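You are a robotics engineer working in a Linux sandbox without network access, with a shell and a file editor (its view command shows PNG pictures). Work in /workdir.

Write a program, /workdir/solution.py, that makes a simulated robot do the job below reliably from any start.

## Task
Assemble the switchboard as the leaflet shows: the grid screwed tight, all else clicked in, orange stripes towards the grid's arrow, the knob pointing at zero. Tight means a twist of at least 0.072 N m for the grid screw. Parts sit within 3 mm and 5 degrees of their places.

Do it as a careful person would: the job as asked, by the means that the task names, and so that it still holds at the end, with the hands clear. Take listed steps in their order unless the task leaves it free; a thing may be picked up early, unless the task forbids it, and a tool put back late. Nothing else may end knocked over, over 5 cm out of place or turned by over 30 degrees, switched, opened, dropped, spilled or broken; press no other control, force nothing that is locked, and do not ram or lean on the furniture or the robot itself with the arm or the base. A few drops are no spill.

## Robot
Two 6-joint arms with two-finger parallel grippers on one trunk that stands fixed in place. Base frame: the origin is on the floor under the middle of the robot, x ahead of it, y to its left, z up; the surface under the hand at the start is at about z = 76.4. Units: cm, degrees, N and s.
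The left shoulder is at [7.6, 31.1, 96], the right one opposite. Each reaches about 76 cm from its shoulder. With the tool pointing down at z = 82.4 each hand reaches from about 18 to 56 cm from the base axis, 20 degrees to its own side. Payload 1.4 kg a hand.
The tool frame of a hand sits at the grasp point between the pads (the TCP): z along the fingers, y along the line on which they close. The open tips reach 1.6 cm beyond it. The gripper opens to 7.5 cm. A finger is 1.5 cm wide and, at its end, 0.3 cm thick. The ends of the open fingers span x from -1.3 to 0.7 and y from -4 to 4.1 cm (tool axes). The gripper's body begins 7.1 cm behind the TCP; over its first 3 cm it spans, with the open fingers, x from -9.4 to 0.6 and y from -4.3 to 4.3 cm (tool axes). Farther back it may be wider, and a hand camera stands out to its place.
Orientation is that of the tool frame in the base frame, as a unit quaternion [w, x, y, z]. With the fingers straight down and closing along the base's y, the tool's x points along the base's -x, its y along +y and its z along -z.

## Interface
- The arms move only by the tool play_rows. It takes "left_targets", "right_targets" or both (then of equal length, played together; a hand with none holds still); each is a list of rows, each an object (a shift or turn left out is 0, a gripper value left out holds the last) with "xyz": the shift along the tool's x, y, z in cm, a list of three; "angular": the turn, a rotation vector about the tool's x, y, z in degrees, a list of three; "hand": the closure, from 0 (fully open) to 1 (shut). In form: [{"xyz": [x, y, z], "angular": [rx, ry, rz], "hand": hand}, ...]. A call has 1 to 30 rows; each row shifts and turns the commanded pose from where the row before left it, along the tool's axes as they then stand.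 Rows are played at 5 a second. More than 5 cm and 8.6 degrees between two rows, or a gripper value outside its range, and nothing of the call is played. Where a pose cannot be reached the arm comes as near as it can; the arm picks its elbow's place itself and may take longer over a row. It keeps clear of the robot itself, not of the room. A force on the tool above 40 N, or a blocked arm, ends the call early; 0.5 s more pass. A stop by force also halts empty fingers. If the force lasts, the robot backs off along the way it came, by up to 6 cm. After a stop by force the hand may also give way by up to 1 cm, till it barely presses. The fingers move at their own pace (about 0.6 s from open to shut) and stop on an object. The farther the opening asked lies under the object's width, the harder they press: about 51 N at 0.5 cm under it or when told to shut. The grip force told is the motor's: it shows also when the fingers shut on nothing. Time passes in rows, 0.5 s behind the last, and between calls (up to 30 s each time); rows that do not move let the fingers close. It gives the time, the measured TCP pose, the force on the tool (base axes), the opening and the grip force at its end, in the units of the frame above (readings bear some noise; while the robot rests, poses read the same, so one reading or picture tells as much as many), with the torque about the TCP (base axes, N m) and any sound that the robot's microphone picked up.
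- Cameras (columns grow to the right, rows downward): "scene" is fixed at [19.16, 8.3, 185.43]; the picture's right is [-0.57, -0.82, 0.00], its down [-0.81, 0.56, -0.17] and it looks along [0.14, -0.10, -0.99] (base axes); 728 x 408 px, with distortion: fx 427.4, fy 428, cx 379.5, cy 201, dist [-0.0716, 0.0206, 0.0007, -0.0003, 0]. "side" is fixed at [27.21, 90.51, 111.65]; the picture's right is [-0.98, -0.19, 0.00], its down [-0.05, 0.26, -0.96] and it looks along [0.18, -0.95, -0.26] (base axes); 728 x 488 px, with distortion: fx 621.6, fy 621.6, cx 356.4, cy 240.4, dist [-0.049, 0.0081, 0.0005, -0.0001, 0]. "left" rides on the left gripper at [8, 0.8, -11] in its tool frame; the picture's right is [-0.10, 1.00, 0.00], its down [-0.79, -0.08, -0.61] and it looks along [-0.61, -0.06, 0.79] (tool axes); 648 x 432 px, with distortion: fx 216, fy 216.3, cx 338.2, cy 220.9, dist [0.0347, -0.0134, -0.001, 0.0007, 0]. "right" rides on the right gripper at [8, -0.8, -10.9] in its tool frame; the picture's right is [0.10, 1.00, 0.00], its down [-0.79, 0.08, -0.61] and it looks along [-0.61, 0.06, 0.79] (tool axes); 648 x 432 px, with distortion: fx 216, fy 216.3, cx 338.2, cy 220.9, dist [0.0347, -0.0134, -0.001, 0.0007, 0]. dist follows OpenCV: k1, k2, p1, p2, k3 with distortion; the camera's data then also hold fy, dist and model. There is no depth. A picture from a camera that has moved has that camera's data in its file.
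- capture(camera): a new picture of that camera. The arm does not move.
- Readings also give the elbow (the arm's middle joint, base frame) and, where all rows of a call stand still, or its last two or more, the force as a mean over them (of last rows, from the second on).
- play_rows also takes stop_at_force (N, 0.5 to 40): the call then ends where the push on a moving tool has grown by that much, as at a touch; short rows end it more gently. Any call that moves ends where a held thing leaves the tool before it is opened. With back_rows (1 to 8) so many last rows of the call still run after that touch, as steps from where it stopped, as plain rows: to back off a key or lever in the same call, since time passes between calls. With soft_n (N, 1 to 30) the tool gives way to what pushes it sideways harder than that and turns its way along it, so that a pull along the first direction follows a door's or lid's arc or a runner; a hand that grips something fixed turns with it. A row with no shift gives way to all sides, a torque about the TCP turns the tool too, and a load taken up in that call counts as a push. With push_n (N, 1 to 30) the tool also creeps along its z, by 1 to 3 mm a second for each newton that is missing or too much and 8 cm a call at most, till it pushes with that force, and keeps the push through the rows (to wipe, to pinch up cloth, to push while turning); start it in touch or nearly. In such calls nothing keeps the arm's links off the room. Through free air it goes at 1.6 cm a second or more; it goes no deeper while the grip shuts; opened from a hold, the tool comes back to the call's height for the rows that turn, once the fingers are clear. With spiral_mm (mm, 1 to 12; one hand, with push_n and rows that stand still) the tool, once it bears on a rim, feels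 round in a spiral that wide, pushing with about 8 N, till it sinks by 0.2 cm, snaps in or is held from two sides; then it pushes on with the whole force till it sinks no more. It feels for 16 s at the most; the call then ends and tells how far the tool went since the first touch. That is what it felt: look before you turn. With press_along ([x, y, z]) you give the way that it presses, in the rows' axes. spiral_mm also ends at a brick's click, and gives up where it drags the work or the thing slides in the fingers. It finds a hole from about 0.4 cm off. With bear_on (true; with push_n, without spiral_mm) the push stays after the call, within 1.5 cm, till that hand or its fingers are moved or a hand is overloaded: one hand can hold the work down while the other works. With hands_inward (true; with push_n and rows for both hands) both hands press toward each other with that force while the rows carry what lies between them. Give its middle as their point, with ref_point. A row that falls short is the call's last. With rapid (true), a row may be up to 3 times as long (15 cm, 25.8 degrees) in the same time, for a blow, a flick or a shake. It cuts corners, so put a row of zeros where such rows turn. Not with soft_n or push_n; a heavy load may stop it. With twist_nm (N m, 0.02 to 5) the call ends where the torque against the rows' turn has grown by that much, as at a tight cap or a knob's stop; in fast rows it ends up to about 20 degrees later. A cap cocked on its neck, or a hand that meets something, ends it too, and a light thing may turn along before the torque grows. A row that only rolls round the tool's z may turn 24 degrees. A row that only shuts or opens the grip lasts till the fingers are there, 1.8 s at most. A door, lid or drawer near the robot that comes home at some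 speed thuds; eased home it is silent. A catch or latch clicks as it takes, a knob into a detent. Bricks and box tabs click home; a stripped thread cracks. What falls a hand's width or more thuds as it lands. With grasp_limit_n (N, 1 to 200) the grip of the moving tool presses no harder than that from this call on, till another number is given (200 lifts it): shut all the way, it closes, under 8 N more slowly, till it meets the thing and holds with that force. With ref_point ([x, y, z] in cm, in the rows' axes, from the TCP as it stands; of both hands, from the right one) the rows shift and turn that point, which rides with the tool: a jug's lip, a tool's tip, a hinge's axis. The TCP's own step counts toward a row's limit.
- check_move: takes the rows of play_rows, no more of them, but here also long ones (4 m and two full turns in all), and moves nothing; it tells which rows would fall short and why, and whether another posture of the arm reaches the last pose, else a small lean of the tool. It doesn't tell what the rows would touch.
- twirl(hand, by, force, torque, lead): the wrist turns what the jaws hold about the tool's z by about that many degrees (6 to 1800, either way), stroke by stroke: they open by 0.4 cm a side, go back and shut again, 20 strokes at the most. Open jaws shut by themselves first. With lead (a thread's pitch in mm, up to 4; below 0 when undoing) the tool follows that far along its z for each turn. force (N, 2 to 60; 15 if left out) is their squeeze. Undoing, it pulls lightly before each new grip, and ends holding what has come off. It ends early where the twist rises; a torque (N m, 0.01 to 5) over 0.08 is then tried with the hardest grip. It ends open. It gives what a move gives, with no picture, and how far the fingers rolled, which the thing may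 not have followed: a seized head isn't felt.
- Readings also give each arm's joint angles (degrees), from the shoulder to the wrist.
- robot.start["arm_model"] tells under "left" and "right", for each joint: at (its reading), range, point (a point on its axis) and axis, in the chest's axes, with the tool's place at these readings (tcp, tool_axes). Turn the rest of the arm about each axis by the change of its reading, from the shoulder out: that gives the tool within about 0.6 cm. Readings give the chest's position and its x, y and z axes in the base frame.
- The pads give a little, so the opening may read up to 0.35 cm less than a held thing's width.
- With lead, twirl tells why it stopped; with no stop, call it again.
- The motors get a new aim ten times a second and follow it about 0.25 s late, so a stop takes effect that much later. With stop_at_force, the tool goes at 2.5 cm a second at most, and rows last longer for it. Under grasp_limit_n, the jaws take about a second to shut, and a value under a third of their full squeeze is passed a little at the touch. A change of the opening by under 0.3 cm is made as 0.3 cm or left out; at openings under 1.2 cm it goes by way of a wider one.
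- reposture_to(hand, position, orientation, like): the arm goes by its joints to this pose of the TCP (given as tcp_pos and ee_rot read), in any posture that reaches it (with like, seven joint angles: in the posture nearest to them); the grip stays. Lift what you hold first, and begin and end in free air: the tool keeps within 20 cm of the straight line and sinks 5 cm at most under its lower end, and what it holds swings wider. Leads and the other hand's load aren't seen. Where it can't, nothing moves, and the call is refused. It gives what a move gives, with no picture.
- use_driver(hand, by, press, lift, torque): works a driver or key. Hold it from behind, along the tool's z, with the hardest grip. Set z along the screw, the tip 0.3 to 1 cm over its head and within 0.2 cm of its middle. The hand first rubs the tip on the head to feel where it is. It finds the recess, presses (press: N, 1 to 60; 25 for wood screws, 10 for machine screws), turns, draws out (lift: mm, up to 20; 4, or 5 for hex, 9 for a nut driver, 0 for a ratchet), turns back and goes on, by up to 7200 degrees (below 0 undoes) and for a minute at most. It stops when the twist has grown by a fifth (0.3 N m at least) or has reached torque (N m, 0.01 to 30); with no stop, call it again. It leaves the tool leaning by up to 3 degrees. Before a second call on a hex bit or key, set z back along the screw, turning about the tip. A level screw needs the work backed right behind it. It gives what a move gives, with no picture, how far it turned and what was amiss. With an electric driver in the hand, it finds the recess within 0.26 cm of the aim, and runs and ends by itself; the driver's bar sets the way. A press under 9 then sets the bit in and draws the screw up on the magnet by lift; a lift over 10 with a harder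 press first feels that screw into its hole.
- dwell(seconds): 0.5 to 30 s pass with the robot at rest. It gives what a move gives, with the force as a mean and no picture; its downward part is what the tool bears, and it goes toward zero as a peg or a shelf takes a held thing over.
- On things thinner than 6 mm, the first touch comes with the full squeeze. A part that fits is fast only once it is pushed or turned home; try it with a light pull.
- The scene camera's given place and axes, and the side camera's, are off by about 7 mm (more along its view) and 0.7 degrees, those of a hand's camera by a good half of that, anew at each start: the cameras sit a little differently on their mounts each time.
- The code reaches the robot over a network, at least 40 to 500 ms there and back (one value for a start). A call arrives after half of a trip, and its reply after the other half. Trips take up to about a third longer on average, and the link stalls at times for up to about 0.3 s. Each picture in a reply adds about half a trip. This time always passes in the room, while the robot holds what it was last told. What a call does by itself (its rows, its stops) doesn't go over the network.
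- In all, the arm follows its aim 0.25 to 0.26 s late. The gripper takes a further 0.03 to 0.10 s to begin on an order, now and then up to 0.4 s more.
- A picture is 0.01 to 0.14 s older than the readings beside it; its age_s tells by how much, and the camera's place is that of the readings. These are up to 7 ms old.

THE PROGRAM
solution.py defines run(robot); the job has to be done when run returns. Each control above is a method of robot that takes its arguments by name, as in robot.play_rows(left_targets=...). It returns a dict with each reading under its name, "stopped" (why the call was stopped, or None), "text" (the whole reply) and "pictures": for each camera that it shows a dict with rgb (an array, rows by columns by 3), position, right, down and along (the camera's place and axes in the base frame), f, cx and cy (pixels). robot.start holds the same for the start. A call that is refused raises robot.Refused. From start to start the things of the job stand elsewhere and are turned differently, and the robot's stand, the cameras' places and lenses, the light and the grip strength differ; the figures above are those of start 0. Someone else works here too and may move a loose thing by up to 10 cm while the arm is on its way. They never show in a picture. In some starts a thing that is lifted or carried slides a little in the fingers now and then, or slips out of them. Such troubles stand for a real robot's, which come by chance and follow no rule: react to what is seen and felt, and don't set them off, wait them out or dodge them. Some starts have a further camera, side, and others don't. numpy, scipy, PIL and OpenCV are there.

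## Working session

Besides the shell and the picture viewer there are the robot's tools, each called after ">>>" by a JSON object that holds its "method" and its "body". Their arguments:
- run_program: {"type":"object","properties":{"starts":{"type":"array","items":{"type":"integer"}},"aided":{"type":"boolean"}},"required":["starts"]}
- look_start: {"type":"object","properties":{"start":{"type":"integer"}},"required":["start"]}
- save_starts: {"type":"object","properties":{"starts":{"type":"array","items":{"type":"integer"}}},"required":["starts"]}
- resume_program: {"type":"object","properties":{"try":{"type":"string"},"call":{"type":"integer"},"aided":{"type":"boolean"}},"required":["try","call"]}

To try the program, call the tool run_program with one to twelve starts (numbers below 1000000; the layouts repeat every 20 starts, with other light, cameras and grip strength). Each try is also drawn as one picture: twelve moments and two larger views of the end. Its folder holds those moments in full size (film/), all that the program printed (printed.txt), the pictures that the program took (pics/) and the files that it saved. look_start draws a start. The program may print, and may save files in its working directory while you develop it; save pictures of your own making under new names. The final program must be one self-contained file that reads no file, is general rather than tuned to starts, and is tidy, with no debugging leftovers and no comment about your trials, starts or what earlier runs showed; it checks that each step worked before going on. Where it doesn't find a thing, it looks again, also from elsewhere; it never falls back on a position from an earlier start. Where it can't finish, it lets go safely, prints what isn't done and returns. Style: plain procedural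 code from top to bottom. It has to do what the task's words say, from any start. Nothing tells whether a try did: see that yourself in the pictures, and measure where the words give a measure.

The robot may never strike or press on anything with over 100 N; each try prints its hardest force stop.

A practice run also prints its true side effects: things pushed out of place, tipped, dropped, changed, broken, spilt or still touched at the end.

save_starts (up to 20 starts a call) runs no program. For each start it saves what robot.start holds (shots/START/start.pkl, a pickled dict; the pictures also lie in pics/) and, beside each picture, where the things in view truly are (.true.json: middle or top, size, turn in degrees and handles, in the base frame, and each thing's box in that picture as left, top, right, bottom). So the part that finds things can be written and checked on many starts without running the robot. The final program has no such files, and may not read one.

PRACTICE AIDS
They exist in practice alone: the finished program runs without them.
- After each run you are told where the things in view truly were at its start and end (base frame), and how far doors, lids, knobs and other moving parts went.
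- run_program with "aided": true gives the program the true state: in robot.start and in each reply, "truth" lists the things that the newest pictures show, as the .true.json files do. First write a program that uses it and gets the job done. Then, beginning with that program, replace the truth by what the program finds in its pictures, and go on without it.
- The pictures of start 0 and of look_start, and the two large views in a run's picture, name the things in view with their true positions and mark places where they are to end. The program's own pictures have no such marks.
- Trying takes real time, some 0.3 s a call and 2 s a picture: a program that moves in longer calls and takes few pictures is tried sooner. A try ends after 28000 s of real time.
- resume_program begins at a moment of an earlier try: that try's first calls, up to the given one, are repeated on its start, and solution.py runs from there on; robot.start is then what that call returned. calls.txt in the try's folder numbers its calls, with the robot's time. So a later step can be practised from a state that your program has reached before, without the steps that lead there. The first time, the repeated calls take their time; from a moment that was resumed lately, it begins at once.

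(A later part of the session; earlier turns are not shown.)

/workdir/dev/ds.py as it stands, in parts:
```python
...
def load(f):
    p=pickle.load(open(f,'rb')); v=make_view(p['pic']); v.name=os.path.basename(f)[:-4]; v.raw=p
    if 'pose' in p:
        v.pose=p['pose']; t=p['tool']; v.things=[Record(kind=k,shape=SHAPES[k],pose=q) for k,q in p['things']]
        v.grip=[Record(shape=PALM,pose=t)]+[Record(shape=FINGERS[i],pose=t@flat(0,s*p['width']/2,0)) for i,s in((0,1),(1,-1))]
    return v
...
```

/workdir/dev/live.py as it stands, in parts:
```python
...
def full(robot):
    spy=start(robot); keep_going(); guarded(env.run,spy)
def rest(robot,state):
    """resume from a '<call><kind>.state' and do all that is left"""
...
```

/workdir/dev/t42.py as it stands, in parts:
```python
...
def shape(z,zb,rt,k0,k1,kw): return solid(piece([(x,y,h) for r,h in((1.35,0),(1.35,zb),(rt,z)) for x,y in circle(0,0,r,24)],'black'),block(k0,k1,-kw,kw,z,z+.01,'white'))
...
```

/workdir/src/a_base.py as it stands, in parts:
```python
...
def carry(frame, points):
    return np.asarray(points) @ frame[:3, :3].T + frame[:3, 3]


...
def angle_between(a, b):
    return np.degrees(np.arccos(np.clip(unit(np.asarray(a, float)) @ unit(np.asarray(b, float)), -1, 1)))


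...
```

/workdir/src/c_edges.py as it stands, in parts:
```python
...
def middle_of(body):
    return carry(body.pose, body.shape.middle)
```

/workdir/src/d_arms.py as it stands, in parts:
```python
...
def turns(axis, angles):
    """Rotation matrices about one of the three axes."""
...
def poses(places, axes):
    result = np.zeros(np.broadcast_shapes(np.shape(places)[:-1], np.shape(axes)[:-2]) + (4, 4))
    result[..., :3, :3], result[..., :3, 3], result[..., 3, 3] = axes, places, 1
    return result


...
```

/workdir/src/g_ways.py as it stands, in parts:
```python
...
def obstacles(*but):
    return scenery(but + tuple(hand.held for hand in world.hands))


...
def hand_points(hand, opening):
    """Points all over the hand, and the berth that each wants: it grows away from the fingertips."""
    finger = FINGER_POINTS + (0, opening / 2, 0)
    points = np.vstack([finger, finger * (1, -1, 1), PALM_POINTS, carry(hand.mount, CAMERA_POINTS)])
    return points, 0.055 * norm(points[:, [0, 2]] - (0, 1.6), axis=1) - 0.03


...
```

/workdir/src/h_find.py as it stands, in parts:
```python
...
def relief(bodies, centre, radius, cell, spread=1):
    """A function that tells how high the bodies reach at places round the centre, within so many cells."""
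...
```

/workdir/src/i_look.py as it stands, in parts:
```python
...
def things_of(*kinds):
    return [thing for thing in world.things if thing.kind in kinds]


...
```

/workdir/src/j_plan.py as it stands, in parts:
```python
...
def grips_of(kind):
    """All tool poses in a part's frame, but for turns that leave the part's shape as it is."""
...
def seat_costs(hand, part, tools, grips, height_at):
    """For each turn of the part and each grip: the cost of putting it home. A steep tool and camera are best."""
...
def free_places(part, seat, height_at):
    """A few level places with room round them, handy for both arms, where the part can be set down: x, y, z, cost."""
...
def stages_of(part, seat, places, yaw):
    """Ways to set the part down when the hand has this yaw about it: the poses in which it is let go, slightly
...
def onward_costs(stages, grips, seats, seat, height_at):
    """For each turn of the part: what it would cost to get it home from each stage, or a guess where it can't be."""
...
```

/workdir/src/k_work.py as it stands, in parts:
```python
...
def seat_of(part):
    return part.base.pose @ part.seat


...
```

```bash
cd /workdir; ./fn screw_at refit_screw screw_evidence 2>/dev/null | head -150; cat dev/pk.py | head -30
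```

```text
def screw_at(seed, evidences, height_at):
    """The screw that best fits the grey outlines near the seed: lying, on its head, leaning, or in the strip."""
    patches, steps, starts, found = grey_patches(seed, evidences, 1.2), np.linspace(-0.7, 0.7, 6), [], []
    for tilt, lowest, leeway in ((78, 0, 2), (180, 0, 2), (40, -0.6, 15), (115, 0.6, 15)):
        states = lattice(seed[0] + steps, seed[1] + steps, [0], [tilt], range(0, 360, 360 if tilt == 180 else 20))
        states[:, 2] = height_at(screw_frames(states) @ (0, 0, lowest, 1))
        misses = screw_misfit(screw_frames(states), np.zeros((1, 2 * len(patches))), patches)
        in_leaflet = gaps(screw_frames(states)[:, :3] @ (0, 0, -0.8, 1), scenery()[-1:]) < -0.25
        starts.append((states[((misses ** 2).sum(1) + 1e4 * in_leaflet).argmin()], (1, 1, 0.06, leeway, 50), 1 + leeway / 70))
    starts += [(np.r_[hole, 0, 0], (0.12, 0.12, 0.05, 1, 1), 0.7)
               for hole in carry(world.things[0].pose, STRIP_HOLES) if norm(hole - seed) < 1.3]
    for start, doubts, odds in starts:
        found.append(fit_screw(lambda states: screw_frames(start + states * doubts), np.zeros(5), patches, 0.06))
        found[-1].cost *= odds
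    return min(found, key=lambda each: each.cost)

def refit_screw(screw, view):
    """The screw as one more picture shows it. In the fingers it may have slid and tipped."""
    head, middle = carry(screw.pose, (0, 0, 1.4)), middle_of(screw)
    patches = grey_patches(middle, [evidence(view, scenery([screw]), window_round(view, middle, 2.4))], 0.55)
    held, tip_shows = screw.holder is not None, angle_between(screw.pose[:3, 2], view.pose[:3, 3] - head) > 20
    axes = np.diag((0.09, 0.09, 0.07, 1, 1, 4 * tip_shows))
    if held:
        axes = both_axes(tool_of(screw.holder)) * (0.1, 0.02, 0.1, 2 * tip_shows, 4 * tip_shows, 0.5 * tip_shows)

    def frames_of(states):
        twists = states @ axes.T
        spins = Rotation.from_rotvec(np.radians(twists[:, 3:])).as_matrix()
        return poses(head + twists[:, :3] + spins @ (middle - head), spins @ screw.pose[:3, :3])

    starts = lattice((0, -3, 3), [0], [0], [0], (0, -2, 2), [0])[:9 if held else 1]
    return min((fit_screw(frames_of, start, patches, 0.015, 0.075 * held) for start in starts), key=lambda each: each.cost)

# pk.py RUN START n n n  : tile logged looks with overlays (env S scale, C columns, CROP x0,y0,x1,y1, RAW=1)
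from env import *
d=glob.glob(f'/workdir/runs/{sys.argv[1]}*start{sys.argv[2]}')[0]; ims=[]; s=float(os.environ.get('S',1))
for n in sys.argv[3:]:
    v=load_pk(f'{d}/p{int(n):03d}.pk'); hb=[Record(shape=PALM,pose=v.d["tool"])]+[Record(shape=f,pose=v.d['tool']@flat(0,sd*v.d['width']/2,0)) for f,sd in zip(FINGERS,(1,-1))]
    im=draw(v,[] if os.environ.get('RAW') else v.bodies,hb,s) if not os.environ.get('RAW') else cv2.resize((255*(np.clip(v.rgb[...,::-1],0,255)/255)**.75).astype('u1'),None,fx=s,fy=s,interpolation=cv2.INTER_CUBIC)
    if os.environ.get('CROP'): a,b,c,e=(int(int(x)*s) for x in os.environ['CROP'].split(',')); im=im[b:e,a:c]
    ims.append(label(im,n))
tile(ims,int(os.environ.get('C',2)))
```

```bash
cd /workdir; ls runs/036_start8/*.state; grep -E "ready|FIT .* ->|TIGHTEN ->" runs/036_start8/log.txt | cut -c1-170 | head -5; cat dev/env.py | head -40; cat dev/fake.py | head -40; ./fn clearance joint_room joints_for hand_points obstacles pointing
```

```text
runs/036_start8/1024knob.state
runs/036_start8/1066plate.state
runs/036_start8/291screw.state
runs/036_start8/492rocker.state
runs/036_start8/529rocker.state
runs/036_start8/52grid.state
runs/036_start8/608rocker.state
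runs/036_start8/659rocker.state
runs/036_start8/707fuse.state
runs/036_start8/860indicator.state
runs/036_start8/90screw.state
runs/036_start8/917socket.state
runs/036_start8/982regulator.state
runs/036_start8/ready.state
   67 c37   ready True board[44.5, -13.0, 77.2] yaw 1 tilt 0 box[38.9, -13.0, 79.1] yaw 0 tilt 0 [-0.12  0.82  0.39  1.46  0.67 -1.  ] [ 0.24 -0.03  0.25  0.02 -0.9  -0.0
   67 c37   == state ready
  192 c90   FIT grid -> True cpu 46
  560 c291  FIT screw -> False cpu 132
  918 c492  FIT screw -> False cpu 226
import os
os.environ.setdefault('OPENBLAS_NUM_THREADS','1')
import glob as _g
for _f in sorted(_g.glob('/workdir/src/*.py')): exec(compile(open(_f).read(),_f,'exec'))
import pickle, json, time, sys, glob
def quat(q): return Rotation.from_quat([q[1],q[2],q[3],q[0]]).as_matrix()
def draw(view,bodies,others=(),s=2,fit=True,gamma=0.75):
    im=(255*(np.clip(view.rgb[...,::-1],0,255)/255)**gamma).astype('u1'); im=cv2.resize(im,None,fx=s,fy=s,interpolation=cv2.INTER_CUBIC)
    m=edge_points(view,list(bodies),list(others),2.5)
    if len(m.body):
        l,sp,ac=place_marks(view,list(bodies),m)
        st,pk,ex=edge_responses(view,sp,ac,m.step,2)
        ok=((np.abs(ex)<0.9)&pk&(st>0.35)).any(1)
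        for p,o in zip(sp,ok):
            cv2.circle(im,tuple(int(v) for v in ((p+0.5)*s-0.5)*16),int(10 if s<4 else 16),(0,255,0) if o else (255,0,255),-1,cv2.LINE_AA,4)
    return im
def tile(ims,cols,out='/workdir/v/t.png'):
    H=max(i.shape[0] for i in ims);W=max(i.shape[1] for i in ims)
    ims=[np.pad(i,((0,H-i.shape[0]),(0,W-i.shape[1]),(0,0))) for i in ims]
    while len(ims)%cols: ims.append(np.zeros_like(ims[0]))
    cv2.imwrite(out,np.vstack([np.hstack(ims[i:i+cols]) for i in range(0,len(ims),cols)]))
def label(im,t):
    im=np.ascontiguousarray(im); cv2.putText(im,t,(4,16),0,0.5,(0,0,0),3,cv2.LINE_AA); cv2.putText(im,t,(4,16),0,0.5,(0,255,255),1,cv2.LINE_AA); return im
NAMES={'surface box':'box','module grid':'grid','grid screw':'screw','rocker switch module':'rocker','red indicator module':'indicator','black fuse module':'fuse','three-pin module':'socket','fan regulator module':'regulator','regulator knob':'knob','face plate':'plate','switchboard kit board':'board'}
def truth_bodies(truth):
    out=[]
    for t in truth:
        k=NAMES.get(t['name'])
        if not k: continue
        sh=SHAPES[k]; c=np.array(t['centre'],float)
        if k=='board': out.append(Record(kind=k,shape=sh,pose=flat(c[0],c[1],BOARD_Z,t['yaw']+90),tilt=0)); continue
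        R=turn((0,0,t['yaw']+90))
        if t['tilt']>5: R=R@turn((t['tilt'],0,0))
        out.append(Record(kind=k,shape=sh,pose=pose(c-R@sh.middle,R),tilt=t['tilt']))
    return out
def start_truth(s):
    th={}
    for f in glob.glob(f'/workdir/shots/{s%20}/pics/*.true.json')+glob.glob(f'/workdir/shots/{s%20+20}/pics/*.true.json'):
        for t in json.load(open(f))['things']: 
            if not any(o['name']==t['name'] and norm(np.subtract(o.get('centre',0),t.get('centre',0)))<.6 for o in th.values()): th[len(th)]=t
# a kinematic stand-in for the robot, for checking planning code without the simulator
from xp import *
class Fake:
    class Refused(Exception): pass
    def __init__(s,n):
        s.start=pickle.load(open(f'/workdir/shots/{n}/start.pkl','rb')); s.start['truth']=start_truth(n); s.r=dict(s.start); s.r['text']=''; s.r['stopped']=None; s.rows=0
    def play_rows(s,**kw):
        r=dict(s.r)
        for h in('left','right'):
            T=pose(r[h+'_tcp_pos'],quat(r[h+'_ee_rot']))
            for row in kw.get(h+'_targets',[]):
                assert norm(row.get('xyz',0))<=5 and norm(row.get('angular',0))<=8.6
                T=T@pose(row.get('xyz',(0,0,0)),turn(row.get('angular',(0,0,0)))); r['time']=round(r['time']+.2,1)
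                if 'hand' in row: r[h+'_width']=7.5*(1-row['hand'])
            r[h+'_tcp_pos']=T[:3,3]; r[h+'_ee_rot']=np.roll(Rotation.from_matrix(T[:3,:3]).as_quat(),1)
        r['time']+=.5; s.r=r; return r
def fresh(n):
    world.hands.clear(); world.things.clear(); world.doubt=np.zeros((0,0)); meet_robot(Fake(n)); return world.hands
def clearance(hand, tools, opening, bodies, load=None, most=1.5):
    """For each tool pose, the least gap between the hand with its load and the bodies, less the berth."""
    points, berth = hand_points(hand, opening)
    if load is not None:
        carried = carry(load.grip, along_edges(load.shape.pieces, 2.5)[::1 + len(load.shape.pieces) // 4])
        points, berth = np.vstack([points, carried]), np.r_[berth, np.zeros(len(carried))]
    placed = points @ np.swapaxes(tools[:, :3, :3], 1, 2) + tools[:, None, :3, 3]
    return (gaps(placed.reshape(-1, 3), bodies, most).reshape(len(tools), -1) - berth).min(1)

def joint_room(joints):
    """Degrees left to the nearest joint limit, or to the stretched elbow."""
    room = np.minimum(joints - JOINT_LIMITS[0], JOINT_LIMITS[1] - joints).min(-1)
    return np.minimum(room, (joints[..., 2] - ELBOW_KINK - 14) / 2)

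def joints_for(hand, tools):
    """What the motors have to read for the tool to be truly at these poses."""
    error, tools = hand.error, np.asarray(tools)
    tools = poses(tools[..., :3, 3] - error[17:20], turn(-error[20:23]) @ tools[..., :3, :3])
    wanted = arm_joints(inv(nudged(hand.shoulder, error[6:12])) @ tools)
    joints = wanted - joint_errors(error, wanted - joint_errors(error, wanted - error[:6]))
    return np.where(wanted[..., 2:3] < ELBOW_KINK + 1, wanted, joints)

def hand_points(hand, opening):
    """Points all over the hand, and the berth that each wants: it grows away from the fingertips."""
    finger = FINGER_POINTS + (0, opening / 2, 0)
    points = np.vstack([finger, finger * (1, -1, 1), PALM_POINTS, carry(hand.mount, CAMERA_POINTS)])
    return points, 0.055 * norm(points[:, [0, 2]] - (0, 1.6), axis=1) - 0.03

def obstacles(*but):
    return scenery(but + tuple(hand.held for hand in world.hands))

def pointing(place, yaw=0.0, pitch=0.0, lean=0.0):
    """A tool pose with the fingers down, its camera behind them as seen along yaw, tipped forward by pitch."""
    return poses(place, turns(2, yaw) @ turns(1, -np.asarray(pitch)) @ turns(0, lean) @ DOWN)
```

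```bash
cd /workdir; cat > dev/st.py <<'E'
from env import *
import env
np.set_printoptions(suppress=True,linewidth=200,precision=2)
env.Thing.__module__='env'
def load_state(f):
    d=pickle.load(open(f,'rb')); world.__dict__.update(d['world'])
    for t in world.things: t.shape=SHAPES[t.kind]
    return d
E
cat > dev/t54.py <<'E'
from st import *
load_state('/workdir/runs/036_start8/291screw.state')
for part in things_of('screw'):
    seat=seat_of(part); print('seat',seat[:3,3],'part',middle_of(part))
    grips=grips_of('screw'); spins=np.arange(0,360,15); turned=poses(np.zeros(3),turns(2,spins)); held=np.array([g.tool for g in grips])
    heights=relief(obstacles(part),BENCH,60,0.6)
    for hand in world.hands:
        tools=(seat@turned)[:,None]@held
        c=seat_costs(hand,part,tools,grips,heights)
        pitch=np.degrees(np.arcsin(np.clip(-held[:,2,0],-1,1))); 
        best=c.min(0); r={}
        for g,p,b in zip(grips,pitch,best):
            if np.isfinite(b): r[round(p)]=min(r.get(round(p),99),round(b,1))
        print(hand.name,sorted(r.items()))
E
cd dev; python t54.py; grep -E "ready" ../runs/036_start{0,1,4,9,15,19}/log.txt | grep -o "start.*box.*tilt 0" | sed 's/log.txt.*box/ box/'; cd ..;  L=14 W=150 ./sec 036 8 screw 2 | grep -E "plan|inspect"
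```

```text
seat [38.5  -5.38 80.27] part [31.07  3.   77.63]
left [(-44, np.float64(2.9)), (-40, np.float64(2.1)), (-36, np.float64(1.4)), (-32, np.float64(1.0)), (-28, np.float64(0.6)), (-24, np.float64(0.4)), (-20, np.float64(0.4)), (-16, np.float64(0.4)), (-12, np.float64(0.4)), (-8, np.float64(0.5)), (-4, np.float64(0.6)), (0, np.float64(0.6)), (4, np.float64(0.7)), (8, np.float64(0.8)), (12, np.float64(0.9)), (16, np.float64(1.0)), (20, np.float64(1.1)), (24, np.float64(1.4)), (28, np.float64(1.7)), (32, np.float64(2.2)), (36, np.float64(2.8)), (40, np.float64(3.6)), (44, np.float64(4.5)), (48, np.float64(5.6)), (52, np.float64(6.8))]
right [(-44, np.float64(2.8)), (-40, np.float64(2.0)), (-36, np.float64(1.4)), (-32, np.float64(0.9)), (-28, np.float64(0.6)), (-24, np.float64(0.4)), (-20, np.float64(0.3)), (-16, np.float64(0.3)), (-12, np.float64(0.3)), (-8, np.float64(0.4)), (-4, np.float64(0.5)), (0, np.float64(0.5)), (4, np.float64(0.6)), (8, np.float64(0.7)), (12, np.float64(0.8)), (16, np.float64(1.0)), (20, np.float64(1.1)), (24, np.float64(1.3)), (28, np.float64(1.7)), (32, np.float64(2.2)), (36, np.float64(2.8)), (40, np.float64(3.6)), (44, np.float64(4.5)), (48, np.float64(5.6)), (52, np.float64(6.8))]
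seat [ 39.21 -20.96  80.28] part [ 63.38 -21.7   76.78]
left [(-44, np.float64(3.5)), (32, np.float64(2.7)), (36, np.float64(3.1)), (40, np.float64(3.8)), (44, np.float64(4.7)), (48, np.float64(5.7)), (52, np.float64(6.9))]
right [(-44, np.float64(2.7)), (-40, np.float64(2.0)), (-36, np.float64(1.4)), (-32, np.float64(0.9)), (-28, np.float64(0.5)), (-24, np.float64(0.3)), (-20, np.float64(0.3)), (-16, np.float64(0.3)), (-12, np.float64(0.3)), (-8, np.float64(0.4)), (-4, np.float64(0.4)), (0, np.float64(0.5)), (4, np.float64(0.6)), (8, np.float64(0.7)), (12, np.float64(0.8)), (16, np.float64(0.9)), (20, np.float64(1.1)), (24, np.float64(1.3)), (28, np.float64(1.7)), (32, np.float64(2.2)), (36, np.float64(2.8)), (40, np.float64(3.6)), (44, np.float64(4.5)), (48, np.float64(5.6)), (52, np.float64(6.8))]
start0/ box[44.1, 7.3, 79.1] yaw 0 tilt 0
start1/ box[39.0, 6.6, 79.1] yaw -1 tilt 0
start4/ box[35.4, 7.0, 79.1] yaw -0 tilt 0
start9/ box[44.1, 2.2, 79.1] yaw 0 tilt 0
start15/ box[49.5, -12.5, 79.1] yaw 0 tilt 0
start19/ box[32.6, 7.9, 79.1] yaw 2 tilt 0
c295 inspect True screw[63.4, -21.6, 77.1] yaw 31 tilt 111 TRUE d[-0.01 0.04 0.15] yaw 170 tilt 113
c295 plan right stage cost 17.5 tilt 35 hold 76 w0.8 open 2.4 pad [0.52 1.42] away [0. 0. 3.5] rest [31.77 -26.65 77.49] 78
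c317 inspect True screw[31.0, -26.9, 77.6] yaw -150 tilt 74 TRUE d[-0.09 -0.12 0.05] yaw -111 tilt 78
c317 plan right stage cost 16.8 tilt 2 hold 76 w0.8 open 2.4 pad [0.4 1.22] away [0. 0. 3.5] rest [31.77 -26.65 77.49] 78
```

```bash
cd /workdir; cat > dev/t54.py <<'E'
from st import *
load_state('/workdir/runs/036_start8/291screw.state')
for t in world.things: print(t.kind,middle_of(t).round(0),end='; ')
part=things_of('screw')[0]
seat=seat_of(part); print('seat',seat[:3,3],'part',middle_of(part))
grips=grips_of('screw'); spins=np.arange(0,360,15); turned=poses(np.zeros(3),turns(2,spins)); held=np.array([g.tool for g in grips])
heights=relief(obstacles(part),BENCH,60,0.6); wide=relief(obstacles(part), BENCH, 60, 1.0, 5)
seats=np.array([seat_costs(hand,part,(seat@turned)[:,None]@held,grips,heights) for hand in world.hands]); seats[:]=seats.min(1)[:,None]
places=free_places(part,seat,heights); print(places)
stg=stages_of(part,seat,places,0)
for h in (wide,heights,lambda p:np.full(p.shape[:-1],76.)):
    on=onward_costs(stg,grips,seats,seat,h); print(on[0].reshape(len(places),-1).min(1))
E
cd dev; python t54.py; cd ..; ./fn relief
```

```text
board [ 44. -13.  77.]; box [ 39. -13.  79.]; grid [ 39. -13.  81.]; plate [ 53. -38.  79.]; driver [ 52. -13.  79.]; knob [ 40. -33.  78.]; screw [31.  3. 78.]; screw [ 63. -22.  77.]; rocker [37.  2. 79.]; rocker [37.  8. 79.]; rocker [37. 14. 79.]; rocker [37. 20. 79.]; indicator [ 34. -34.  79.]; fuse [ 34. -44.  79.]; socket [ 26. -40.  78.]; regulator [ 41. -42.  79.]; seat [38.5  -5.38 80.27] part [31.07  3.   77.63]
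[[31.07  3.   77.3   0.68]
 [43.07  6.   77.3   0.77]
 [31.07 12.   77.3   0.87]
 [50.57  9.   77.29  0.95]
 [44.57 15.   77.29  1.12]
 [49.07  0.   77.3   1.13]
 [31.07 21.   77.29  1.2 ]
 [40.07 -1.5  77.3   1.65]]
[13.41 13.5  14.06 14.04 14.25 13.47 14.76 12.83]
[13.41 13.5  14.06 14.04 14.25 13.47 14.76 12.83]
[13.41 13.5  14.06 14.04 14.25 13.47 14.76 12.83]
def relief(bodies, centre, radius, cell, spread=1):
    """A function that tells how high the bodies reach at places round the centre, within so many cells."""
    steps, eye = np.arange(-radius, radius, cell), np.r_[centre[:2], 5000.0]
    depth = cast(bodies, eye, lattice(steps, steps, [TABLE_Z - eye[2]]))[0]
    heights = cv2.dilate((eye[2] + (TABLE_Z - eye[2]) * depth).reshape(len(steps), -1), np.ones((spread, spread)))

    def height_at(places):
        index = np.clip(np.rint((places[..., :2] - centre[:2] + radius) / cell).astype(int), 0, len(steps) - 1)
        return heights[index[..., 0], index[..., 1]]

    return height_at
```

```bash
cd /workdir; cat >> dev/t54.py <<'E'
useful = np.flatnonzero(np.isfinite(seats).any((0, 1)))
hand=world.hands[1]
tools = stg.rest[:, None] @ np.array([grips[g].tool for g in useful])
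points, berth = hand_points(hand, 1.5)
low=(tools[0][:,2]@np.c_[points,np.ones(len(points))].T-berth); 
for i,g in enumerate(useful):
    if tools[0,i,2,2]<-.5: 
        j=low[i].argmin(); print(round(np.degrees(np.arcsin(-held[g,2,0]))), carry(inv(held[g]),grips[g].centre)[[0,2]], 'tilt %.0f'%angle_between(tools[0,i,:3,2],-UP),'low %.2f'%(low[i].min()-stg.floor[0]),points[j])
print(SHAPES['screw'].corners.max(0),SHAPES['screw'].corners.min(0),stg.rest[0],stg.floor[0])
E
cd dev; python t54.py | tail -n +13 | cut -c1-100 | awk 'NR%2==1' | head -40; grep -n "FINGER_POINTS\|FINGER_OUTLINE\|^FINGERS\|^PALM\|^CAMERA_POINTS" ../src/[a-d]*.py ../src/g_ways.py | cut -c1-250
```

```text
20 [0.15 1.35] tilt 58 low -4.46 [-9.6 -5.  -6.2]
20 [0.52 1.42] tilt 58 low -4.74 [-9.6 -5.  -6.2]
24 [0.15 1.35] tilt 54 low -3.64 [-9.6 -5.  -6.2]
24 [0.52 1.42] tilt 54 low -3.90 [-9.6 -5.  -6.2]
28 [0.4  1.22] tilt 50 low -3.08 [-9.6 -5.  -6.2]
32 [0.15 1.35] tilt 46 low -1.96 [-9.6 -5.  -6.2]
32 [0.52 1.42] tilt 46 low -2.18 [-9.6 -5.  -6.2]
36 [0.4  1.22] tilt 42 low -1.37 [-9.6 -5.  -6.2]
40 [0.15 1.35] tilt 38 low -0.24 [-9.6 -5.  -6.2]
40 [0.52 1.42] tilt 38 low -0.42 [-9.6 -5.  -6.2]
44 [0.4  1.22] tilt 34 low -0.34 [-0.44  0.75  1.62]
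48 [0.15 1.35] tilt 30 low -0.06 [-0.44  0.75  1.62]
48 [0.52 1.42] tilt 30 low -0.19 [-0.44  0.75  1.62]
52 [0.52 1.42] tilt 26 low -0.14 [-0.44  0.75  1.62]
 [ 0.01  1.    0.04  2.96]
 [ 0.    0.    0.    1.  ]] 77.3009511470791
../src/b_models.py:94:FINGER_OUTLINE = np.array([(-3.6, 0, -2.78), (-2.88, 0, -1.6), (-1.74, 0, 0.17), (-1.05, 0, 0.94), (-0.44, 0, 1.61),
../src/b_models.py:105:FINGERS = [finger_shape(1), finger_shape(-1)]
../src/b_models.py:106:PALM = solid(block(-9.6, 1.0, -5.0, 5.0, -9.5, -6.0, "black"), disc(-4.4, 0, 3.1, -20, -9.5, "black"))
../src/g_ways.py:14:FINGER_POINTS = np.vstack([along_edges(FINGERS[0].pieces[:1], 0.7), along_edges(FINGERS[0].pieces[1:], 2.0)])
../src/g_ways.py:15:PALM_POINTS = np.vstack([lattice(np.linspace(-9.6, 1, 7), np.linspace(-5, 5, 7), [-6.2]),
../src/g_ways.py:17:CAMERA_POINTS = lattice((-1.6, 0, 1.6), (-1.6, 0, 1.6), (0.2, -3.2))
../src/g_ways.py:43:    finger = FINGER_POINTS + (0, opening / 2, 0)
```

```bash
cd /workdir; sed -i 's/tools\[0\]/tools[1]/; s/tools\[0,i/tools[1,i/g' dev/t54.py; cd dev; python t54.py | tail -n +13 | cut -c1-100 | tail -22; sed -n '92,107p' ../src/b_models.py; grep -n "screw=" ../src/b_models.py
```

```text
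-32 [0.15 1.35] tilt 46 low -0.17 [0.75 0.75 1.62]
-32 [-0.6   0.98] tilt 46 low -0.97 [0.75 0.75 1.62]
-32 [-0.33  1.4 ] tilt 46 low -0.48 [0.75 0.75 1.62]
-28 [-0.3   1.08] tilt 50 low -0.94 [ 11.63   0.66 -12.47]
-28 [0.15 1.35] tilt 50 low -0.43 [ 11.63   0.66 -12.47]
-28 [-0.6   0.98] tilt 50 low -1.24 [ 11.63   0.66 -12.47]
-28 [0.52 1.42] tilt 50 low -0.10 [ 11.63   0.66 -12.47]
-28 [-0.33  1.4 ] tilt 50 low -0.76 [ 11.63   0.66 -12.47]
-24 [-0.3   1.08] tilt 54 low -2.20 [ 11.63   0.66 -12.47]
-24 [0.15 1.35] tilt 54 low -1.68 [ 11.63   0.66 -12.47]
-24 [-0.6   0.98] tilt 54 low -2.50 [ 11.63   0.66 -12.47]
-24 [0.52 1.42] tilt 54 low -1.34 [ 11.63   0.66 -12.47]
-24 [-0.33  1.4 ] tilt 54 low -2.04 [ 11.63   0.66 -12.47]
-20 [-0.3   1.08] tilt 58 low -3.45 [ 11.63   0.66 -12.47]
-20 [0.15 1.35] tilt 58 low -2.93 [ 11.63   0.66 -12.47]
-20 [-0.6   0.98] tilt 58 low -3.76 [ 11.63   0.66 -12.47]
-20 [0.52 1.42] tilt 58 low -2.58 [ 11.63   0.66 -12.47]
-20 [-0.33  1.4 ] tilt 58 low -3.31 [ 11.63   0.66 -12.47]
[0.41 0.41 1.6 ] [-0.41 -0.41  0.  ] [[ 0.21 -0.05  0.98 30.29]
 [ 0.01  1.    0.04  2.96]
 [-0.98  0.    0.21 77.47]
 [ 0.    0.    0.    1.  ]] 77.3009511470791
# ---------------------------------------------------------------- the hand, in the tool's frame

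FINGER_OUTLINE = np.array([(-3.6, 0, -2.78), (-2.88, 0, -1.6), (-1.74, 0, 0.17), (-1.05, 0, 0.94), (-0.44, 0, 1.61),
                           (0.58, 0.01, 1.62), (0.79, 0.19, 1.36), (0.81, 0.66, -1.4), (0.85, 1.87, -4.35)])


def finger_shape(side):
    tip = [(0.75, 0, 1.62), (0.75, 0.18, 1.5), (-0.44, 0, 1.62), (-0.44, 0.18, 1.5), (-1.74, 0, 0.17)]
    waist = [(0.82, 0, -1.4), (0.82, 0.66, -1.4), (-2.75, 0, -1.4), (-2.75, 0.66, -1.4)]
    heel = [(x, y, z) for x in (0.9, -5.8) for y in (0, 2.75) for z in (-6.3, -7.9)]
    return solid(*[piece(np.multiply(points, (1, side, 1)), "black") for points in (tip + waist, waist + heel)])


FINGERS = [finger_shape(1), finger_shape(-1)]
PALM = solid(block(-9.6, 1.0, -5.0, 5.0, -9.5, -6.0, "black"), disc(-4.4, 0, 3.1, -20, -9.5, "black"))
LINK = solid(disc(0, 0, 6.0, -5, 30, "other", 8))
78:        screw=solid(disc(0, 0, D['cr'], D['cz'], D['ct'], "steel"), disc(0, 0, D['cs'], 0, D['cz'], "steel")),
```

```bash
cd /workdir; X="refit\|afresh" L=44 W=125 ./sec 036 9 screw 1
```

```text
c99 FIT screw
c104 inspect True screw[63.1, -6.7, 78.1] yaw 0 tilt 0 TRUE d[-0.07 0.03 0.02] yaw 1 tilt 0
c104 plan right HOME cost 3.7 tilt 36 hold 36 w0.8 open 2.4 pad [0.4 1.22] away [0. 0. 3.5]
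c114 take True w 0.77 g 54.7 slip [0.02 0. -0.03 0. 0.2 -0.] TRUE d[0.09 -0. 0.07] yaw 0 tilt 2
c119 press 4 False F [-1. -1. 2.] h 0.52
c120 felt TRUE d[0. -0. -0.19] yaw 31 tilt 2
c136 line_up False off [0.01 -0.26 1.06 0.05 -0.01 0.21] TRUE d[0.13 0.18 -0.05] yaw 31 tilt 2
c136 put_home False off [0.01 -0.26 1.06 0.06 0.01 30.21] TRUE d[0.13 0.18 -0.05] yaw 31 tilt 2
c143 set_down screw[35.6, 16.5, 77.6] yaw 116 tilt 78
c149 inspect True screw[35.3, 16.3, 77.6] yaw 168 tilt 79 TRUE d[-0.05 0.01 0.06] yaw 164 tilt 78
c149 plan left stage cost 5.4 tilt 5 hold 84 w0.8 open 2.4 pad [0.15 1.35] away [0. 0. 3.5] rest [36.09 17.09 77.48] 78
c159 take True w 0.77 g 54.7 slip [-0.05 0. 0.08 -0. -0. -0.] TRUE d[-0.11 -0.04 0.04] yaw 164 tilt 78
c166 set_down screw[35.6, 16.5, 77.6] yaw -132 tilt 78
c170 inspect True screw[35.7, 16.6, 77.6] yaw -137 tilt 77 TRUE d[-0.13 -0.07 0.06] yaw -140 tilt 78
c170 plan left HOME cost 2.1 tilt 49 hold 28 w0.8 open 2.4 pad [0.52 1.42] away [0. 0. 3.5]
c173 take False w 2.36 g 0.0
c177 inspect True screw[35.7, 16.6, 77.6] yaw -137 tilt 78 TRUE d[-0.06 -0.13 0.1] yaw -140 tilt 78
c177 plan left HOME cost 1.8 tilt 50 hold 28 w0.8 open 2.4 pad [0.52 1.42] away [0. 0. 3.5]
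c188 take True w 0.75 g 55.1 slip [0.04 0. -0.05 0. 0.05 -0.] TRUE d[-0.55 -0.16 -0.06] yaw -141 tilt 78
c193 press 4 False F [-0. 1. 2.] h 0.45
c194 felt TRUE d[0.03 0.1 -0.07] yaw -116 tilt 3
c201 line_up True off [-0.02 -0.03 1.17 -0.22 0.09 0.11] TRUE d[0.05 0. -0.06] yaw -116 tilt 4
c203 press 4 False F [-0. 1. 4.] h 0.55
c204 said: the left tool went since the first touch: [-0.07, 0.0, -0.01]
c204 press 8 spiral_mm False F [0. 0. 8.] h 0.63
c210 press 4 False F [-0. 1. 2.] h 0.79
c211 felt TRUE d[-0. -0.01 -0.09] yaw -115 tilt 4
c223 line_up True off [-0.05 0.05 1.17 0.2 -0.06 0.22] TRUE d[0.01 0.02 -0.16] yaw -115 tilt 5
c225 press 4 False F [-0. 1. 4.] h 0.59
c226 said: the left tool went since the first touch: [-0.09, -0.09, -0.05]
c226 press 8 spiral_mm False F [0. 1. 9.] h 0.57
c232 press 4 False F [0. 0. 3.] h 0.85
c233 felt TRUE d[0.02 0.12 -0.05] yaw -113 tilt 4
c247 line_up True off [-0.07 -0.01 1.13 -0.16 0.25 -0.02] TRUE d[0.07 0.1 -0.12] yaw -114 tilt 4
c249 press 4 False F [-0. 1. 4.] h 0.64
c250 said: the left tool went since the first touch: [-0.02, -0.01, -0.02]
c250 press 8 spiral_mm False F [-1. 1. 8.] h 0.70
c251 put_home False off [-0.26 0.85 1.08 -0.47 -0.69 -104.99] TRUE d[0.27 -0.47 -0.17] yaw -114 tilt 4
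c257 set_down screw[35.6, 16.5, 77.6] yaw -132 tilt 78
c261 inspect True screw[35.4, 16.4, 77.6] yaw -133 tilt 76 TRUE d[-0.1 -0.11 0.04] yaw -135 tilt 78
c261 plan right HOME cost 2.1 tilt 52 hold 24 w0.8 open 2.4 pad [0.52 1.42] away [0. 0. 3.5]
c273 take True w 0.73 g 54.8 slip [-0.01 0. -0.05 0. -0.13 0.] TRUE d[-0.33 -0.38 -0.18] yaw -136 tilt 76
c278 press 4 False F [-1. 0. 2.] h 0.62
c279 felt TRUE d[-0.34 0.03 -0.15] yaw -26 tilt 5
```

```bash
cd /workdir; sed "s/if kind not in('grid','screw') and not .*: print/if kind=='screw': print/" dev/ins.py > dev/ins2.py; python dev/ins2.py 036; grep -h -E "line_up (True|False)" runs/036_start{0,1,4,9,15,19}/log.txt | grep -E "off \[[^]]* 1\.[01][0-9] " | sed -E 's/ +/ /g; s/\[ /[/g' | cut -c1-130 | head -30
```

```text
0 c124 scr ho36 e0,-0.2,0 t14 h0.61 S0.25 OK
0 c232 scr ho28 e0,0,-0.2 t1 h0.26 OK
1 c119 scr ho24 e0,-0.1,0 t5 h0.03 OK
1 c179 scr ho28 e-0.1,0,-0.1 t3 h0.22 OK
15 c159 scr ho28 e0,0,-0.1 t2 h0.24 OK
15 c220 scr ho28 e0.1,0,-0.1 t0 h0.39 OK
19 c216 scr ho28 e0.5,0,0 t6 h0.19 OK
4 c118 scr ho20 e-0.2,0.1,0 t1 h-0.06 OK
4 c149 scr ho20 e0.1,-0.1,0 t1 h0.09 OK
9 c247 scr ho28 e0.1,0.1,-0.1 t4 h0.64 S0.70 FAIL -0.17 t4
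9 c327 scr ho24 e-0.2,0,-0.1 t6 h0.38 OK
 222 c124 line_up True off [0.02 0.07 1.13 -0.07 -0.05 0.23] TRUE d[0.04 -0.18 -0.03] yaw 1 tilt 14
 405 c232 line_up True off [0.07 -0.03 1.17 -0.12 -0.22 0.01] TRUE d[-0. -0.01 -0.17] yaw 60 tilt 1
 1697 c964 line_up True off [-0.02 -0.1 1.17 -0.17 -0.05 -0.03] TRUE d[0.03 -0.01 0.06] yaw 6 tilt 1
 254 c119 line_up True off [0.05 -0.02 1.15 0.19 -0.09 -0.18] TRUE d[-0.03 -0.07 -0.04] yaw 148 tilt 5
 372 c179 line_up True off [-0.05 -0. 1.09 0.23 0.06 0.27] TRUE d[-0.08 0.04 -0.07] yaw 135 tilt 3
 1926 c976 line_up False off [-0.28 0.25 2.21 1.02 0.15 0.07] TRUE d[0.07 -0.6 0.89] yaw -18 tilt 4
 228 c118 line_up True off [-0.06 -0.05 1.09 0.12 -0.14 0.46] TRUE d[-0.16 0.14 0.01] yaw 31 tilt 1
 279 c149 line_up True off [-0.01 -0.04 1.17 -0.2 -0.26 0.29] TRUE d[0.11 -0.12 0.03] yaw 1 tilt 1
 1896 c1073 line_up False off [-0.09 -0.26 1.13 -0.39 0.36 0.12] TRUE d[-0.04 -0.04 -0.01] yaw -13 tilt 1
 1954 c1113 line_up True off [-0.02 -0.1 1.17 0.03 0.17 0.09] TRUE d[-0.01 0.01 0.05] yaw -13 tilt 0
 257 c136 line_up False off [0.01 -0.26 1.06 0.05 -0.01 0.21] TRUE d[0.13 0.18 -0.05] yaw 31 tilt 2
 370 c201 line_up True off [-0.02 -0.03 1.17 -0.22 0.09 0.11] TRUE d[0.05 0. -0.06] yaw -116 tilt 4
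 409 c223 line_up True off [-0.05 0.05 1.17 0.2 -0.06 0.22] TRUE d[0.01 0.02 -0.16] yaw -115 tilt 5
 450 c247 line_up True off [-0.07 -0.01 1.13 -0.16 0.25 -0.02] TRUE d[0.07 0.1 -0.12] yaw -114 tilt 4
 534 c294 line_up True off [-0.16 -0.07 1.01 -0.21 0.03 0.31] TRUE d[-0.12 -0.02 -0.09] yaw -26 tilt 5
 570 c311 line_up True off [-0.06 -0.01 1.08 -0.13 0.19 0.1 ] TRUE d[-0.21 -0.02 -0.07] yaw -23 tilt 6
 605 c327 line_up True off [-0.06 -0.01 1.07 -0.03 -0.08 0.14] TRUE d[-0.19 -0. -0.06] yaw -20 tilt 6
 297 c159 line_up True off [0.02 0.14 1.15 0.27 -0.04 0.03] TRUE d[-0.02 0. -0.14] yaw -119 tilt 2
 387 c220 line_up True off [-0.13 0.1 1.12 -0.01 0.19 -0.11] TRUE d[0.05 0.01 -0.1 ] yaw 14 tilt 0
 604 c216 line_up True off [0.01 -0.04 1.18 -0.04 0.07 0.15] TRUE d[0.52 0.04 -0.02] yaw 121 tilt 6
 3178 c1410 line_up False off [-0.25 0.36 3.88 0.62 1.01 0.46] TRUE d[0.1 2.36 -0.45] yaw -7 tilt 10
```

```bash
cd /workdir; awk '$2=="c119",$2=="c136"' runs/036_start9/log.txt | sed -E 's/ +/ /g; s/\[ /[/g' | cut -c1-120; sed -n '119,137p' runs/036_start9/calls.txt | cut -c1-160 | head -8; ./fn fit_screw screw_misfit grey_patches
```

```text
 243 c119 press 4 False F [-1. -1. 2.] h 0.52
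 243 c120 felt TRUE d[0. -0. -0.19] yaw 31 tilt 2
 246 c124 . p44 r 
 246 c124 refit 0.47 cov 139 [0.06 0.03 -0.13 1.04 0.09 0.54]
 250 c128 . p45 r 
 250 c128 refit 0.48 cov 109 [-0.14 -0.04 -0.28 21.25 -18.67 0.97]
 253 c132 . p46 r 
 253 c132 refit 0.48 cov 127 [-0.02 -0. -0.3 20.74 -21.53 -0.52]
 257 c136 . p47 r 
119 242.6 s play_rows
120 243.4 s play_rows
121 244.3 s play_rows
122 245.1 s play_rows
123 246.1 s play_rows
124 246.3 s capture
125 248.0 s play_rows
126 249.0 s play_rows
def fit_screw(frames_of, start, patches, camera_doubt, fat=0.0):
    """Fit a screw whose pose follows from a few numbers, each in units of its doubt."""
    count, grey = len(start), np.concatenate([patch[2] for patch in patches])
    state = np.r_[start, np.zeros(2 * len(patches))]
    for _ in range(9):
        states = state + 0.02 * np.eye(len(state) + 1, len(state), -1)
        frames = frames_of(states[:, :count])
        miss = screw_misfit(frames, camera_doubt * states[:, count:], patches, fat) / 0.6
        slopes = (miss[1:] - miss[0]) / 0.02
        state = state - np.linalg.solve(slopes @ slopes.T + 1.5 * np.eye(len(state)), slopes @ miss[0] + state)
    shape, cover = SHAPES["screw"], 0.6 * miss[0] + grey
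    totals = [4 * some.sum() for some in np.split(cover * (grey - 0.25), np.cumsum([len(patch[2]) for patch in patches]))]
    return Record(kind="screw", shape=shape, pose=frames[0] @ pose(-shape.middle), cost=miss[0] @ miss[0] + state @ state,
                  covered=cover.sum(), total=sum(totals), second=sorted(totals)[-2],
                  share=cover @ grey / (cover @ cover + (1 - cover) @ np.maximum(2 * grey - 1, 0) + 3))

def screw_misfit(frames, shifts, patches, fat=0.0):
    """Cover less greyness, for screws' poses about their middles and two sideways shifts of each camera."""
    sunk = 0.65 * (frames[0, 2, 2] > 0.99 and frames[0, 2, 3] < BOARD_Z + 1)
    return np.hstack([screw_cover(frames[:, :3, 3], frames[:, :3, 2], sunk,
                                  camera[:3, 3] + shifts[:, 2 * k:2 * k + 2] @ camera[:3, :2].T, rays, fat) - grey
                      for k, (camera, rays, grey) in enumerate(patches)])

def grey_patches(point, evidences, leeway):
    """For each picture: the camera's pose, the sight lines that pass near the point unhindered,
    and how steel-grey each looks."""
    patches = []
    for each in evidences:
        rays, gain = unit(each.rays.reshape(-1, 3)), each.gains[2 * PAINT["steel"]].ravel()
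        line, free = point - each.view.pose[:3, 3], (each.depth * norm(each.rays, axis=-1)).ravel()
        near = (norm(np.cross(rays, line), axis=1) < 1.7) & (gain != 0) & (free > norm(line) - leeway)
        patches.append((each.view.pose, np.float32(rays[near]), 0.5 + gain[near] / 4))
    return patches
```

```bash
cd /workdir/dev; S=3 C=2 CROP=260,150,420,290 RAW=1 python pk.py 036 9 43 44 45 47; grep -E "c11[4-9]|c136" ../runs/036_start9/log.txt | grep refit
```

```text
  238 c116        refit 0.43 cov 137 [  0.02   0.05  -0.17  14.42 -11.31   1.46]
  257 c136        refit 0.45 cov 129 [  0.02   0.02  -0.25  17.1  -16.92  -0.13]
```

View /workdir/v/t.png

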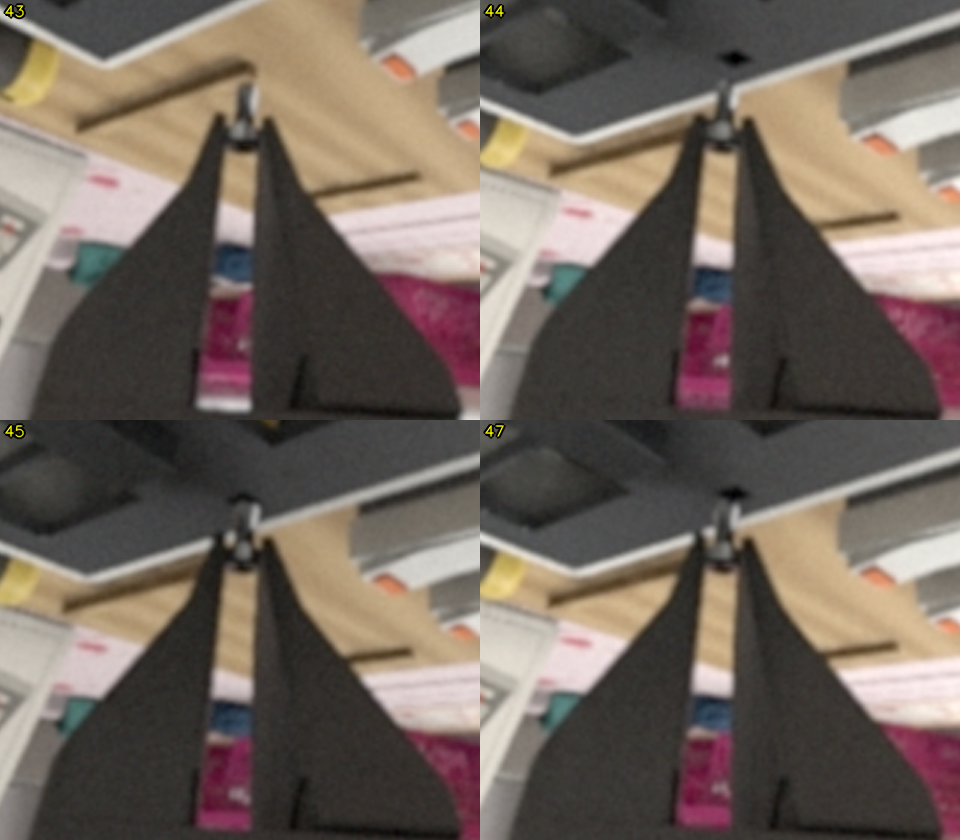

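```bash
cd /workdir/dev; cat > t55.py <<'E'
from st import *
d=f'/workdir/runs/{sys.argv[1]}_start{sys.argv[2]}'
for n in sys.argv[3:]:
    p=pickle.load(open(f'{d}/p{int(n):03d}.pk','rb')); b=pickle.loads(p['before']); T=b['things']
    i=[k for k,t in enumerate(T) if t['holder']][0]; g=[t for t in T if t['kind']=='grid'][0]
    print(n,'before',carry(inv(g['pose']),T[i]['pose'][:3,3]),'after',carry(inv(p['things'][2][1]),p['things'][i][1][:3,3]),'J',p['joints'][int(p['hand']=='right')].round(1))
E
python t55.py 036 9 44 45 46 47; ls ../runs/036_start9 | grep -v -E "pk$|state$"
```

```text
44 before [0.03 7.75 1.15] after [0.09 7.63 1.19] J [46.3 45.3 78.  20.3  1.7  2. ]
45 before [-0.08  7.51  0.72] after [-0.22  7.61  0.71] J [46.3 46.  77.5 21.1  1.7  2. ]
46 before [-0.03  7.6   0.95] after [-0.07  7.65  0.89] J [46.3 45.7 77.7 20.7  1.9  2.4]
47 before [0.03 7.55 0.87] after [0.01 7.54 0.86] J [46.  45.8 77.7 20.7  1.6  1.9]
calls.txt
film
film.png
log.txt
pics
printed.txt
solution.py
```

```bash
cd /workdir; X="refit\|afresh" L=8 W=125 ./sec 036 19 screw 1; echo; X="refit\|afresh" L=12 W=125 ./sec 036 19 screw 2 | tail -9; echo; X="afresh" L=8 W=125 ./sec 036 19 tighten 1; echo;  X="afresh" L=30 W=140 ./sec 036 15 regulator 1
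```

```text
c79 FIT screw
c81 . p33 l box:124/0.0 gri:239/0.0 MISSED box grid ALL OFF
c83 . p34 l box:115/0.0 gri:218/0.0 MISSED box grid ALL OFF
c85 . p35 l box:169/0.0 gri:352/0.0 MISSED box grid 
c85 inspect True screw[55.7, 3.8, 77.3] yaw 172 tilt 180 TRUE d[0.7 -0.02 0.05] yaw 164 tilt 180
c85 plan left stage cost 8.3 tilt 36 hold 144 w0.3 open 1.2 pad [0.52 1.42] away [0. 0. 3.5] rest [37.79 22.19 77.45] 78
c92 take True w 0.23 g 57.7 slip [0.03 0. -0.06 -0. 0.07 -0.] TRUE d[0.77 -0.21 0.08] yaw 165 tilt 180
c98 set_down screw[37.1, 22.5, 77.6] yaw -76 tilt 78

c167 . p68 r ALL OFF
c167 inspect True screw[57.3, -1.7, 76.8] yaw -177 tilt 76 TRUE d[0.22 -0.14 0.05] yaw 41 tilt 78
c167 plan left stage cost 7.2 tilt 32 hold 44 w0.8 open 2.4 pad [0.52 1.42] away [-1.84 -0.11 2.97] rest [42.69 -3.68 77.45] 
c178 take True w 0.76 g 58.3 slip [-0.09 0. -0.03 -0. -0.1 0.] TRUE d[0.49 -0.04 0.05] yaw 41 tilt 77
c180 . p71 l box:232/0.4 
c184 set_down screw[43.1, -3.0, 77.6] yaw 61 tilt 78
c186 . p72 l box:190/0.4 
c188 . p73 l ind:60/0.0 MISSED indicator 
c188 inspect True screw[43.1, -3.1, 77.7] yaw 62 tilt 75 TRUE d[0.25 -0.01 0.03] yaw -79 tilt 78

c220 TIGHTEN
c220 stroke left 7.0 62.0 -153.0
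c395 seek box
c397 . p102 l roc:42/0.3 MISSED rocker 
c399 . p103 l roc:43/0.2 MISSED rocker 
c399 seek -> True
c399 box[32.7, 7.4, 79.3] yaw 0 tilt 0 TRUE d[0. 0. 0.] yaw 0 tilt 0
c402 . p104 r roc:69/0.4 roc:69/0.0 MISSED rocker 

c930 FIT regulator
c932 . p211 r ind:54/0.0 MISSED indicator 
c934 inspect True regulator[50.9, -44.5, 79.1] yaw 169 tilt 4 TRUE d[0.12 -1.25 -0.04] yaw 169 tilt 0
c934 plan right HOME cost 1.0 tilt 18 hold 18 w4.6 open 6.2 pad [-0.3 1.08] away [0. 0. 3.5]
c939 . p213 r ind:63/0.0 MISSED indicator 
c942 . p214 r ind:68/0.0 MISSED indicator 
c948 . p215 r ind:64/0.0 reg:87/0.8 MISSED indicator 
c948 take True w 4.55 g 55.8 slip [0.09 0.03 -0.09 0.37 0.58 0.16] TRUE d[0.13 -1.4 0.09] yaw 170 tilt 0
c951 . p216 r roc:31/0.2 reg:87/0.7 MISSED rocker 
c954 . p217 r roc:40/0.2 roc:64/0.4 reg:92/0.9 MISSED rocker 
c958 . p218 r roc:40/0.2 roc:66/0.4 reg:84/0.8 MISSED rocker rocker 
c962 . p219 r roc:39/0.2 roc:64/0.4 reg:88/0.8 MISSED rocker 
c966 . p220 r roc:40/0.3 roc:65/0.4 reg:93/0.9 MISSED rocker 
c966 line_up True off [-0.23 -0.04 1.77 -0.01 0.02 0.01] TRUE d[-0.07 -1.82 0.2] yaw 1 tilt 3
c968 press 4 False F [-0. -1. 4.] h 1.29
c969 said: the right tool went since the first touch: [0.01, -0.02, 0.0]
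c969 press 8 spiral_mm False F [-0. -1. 8.] h 1.36
c972 . p221 r roc:32/0.3 reg:60/1.0 MISSED rocker 
c977 . p222 r roc:39/0.2 roc:72/0.4 reg:54/0.9 MISSED rocker 
c981 . p223 r roc:38/0.3 reg:53/0.9 MISSED rocker 
c985 . p224 r roc:39/0.3 roc:68/0.4 reg:55/1.0 MISSED rocker 
c989 . p225 r roc:41/0.3 roc:68/0.4 reg:53/0.9 MISSED rocker 
c989 line_up True off [-0.2 -0.05 1.78 -0.07 0.06 -0.] TRUE d[0. -1.85 0.19] yaw 1 tilt 3
c991 press 4 False F [-1. -1. 4.] h 1.32
c992 said: the right tool went since the first touch: [-0.01, 0.03, -0.03]
c992 press 8 spiral_mm False F [-0. -2. 8.] h 1.33
c995 . p226 r gri:115/0.3 roc:30/0.1 reg:69/0.9 MISSED grid rocker 
c1000 . p227 r roc:39/0.1 soc:85/0.4 reg:67/0.8 MISSED rocker socket 
c1004 . p228 r roc:38/0.0 soc:84/0.4 reg:55/0.9 MISSED rocker socket 
c1007 . p229 r roc:38/0.0 soc:87/0.4 reg:54/0.9 MISSED rocker socket 
```

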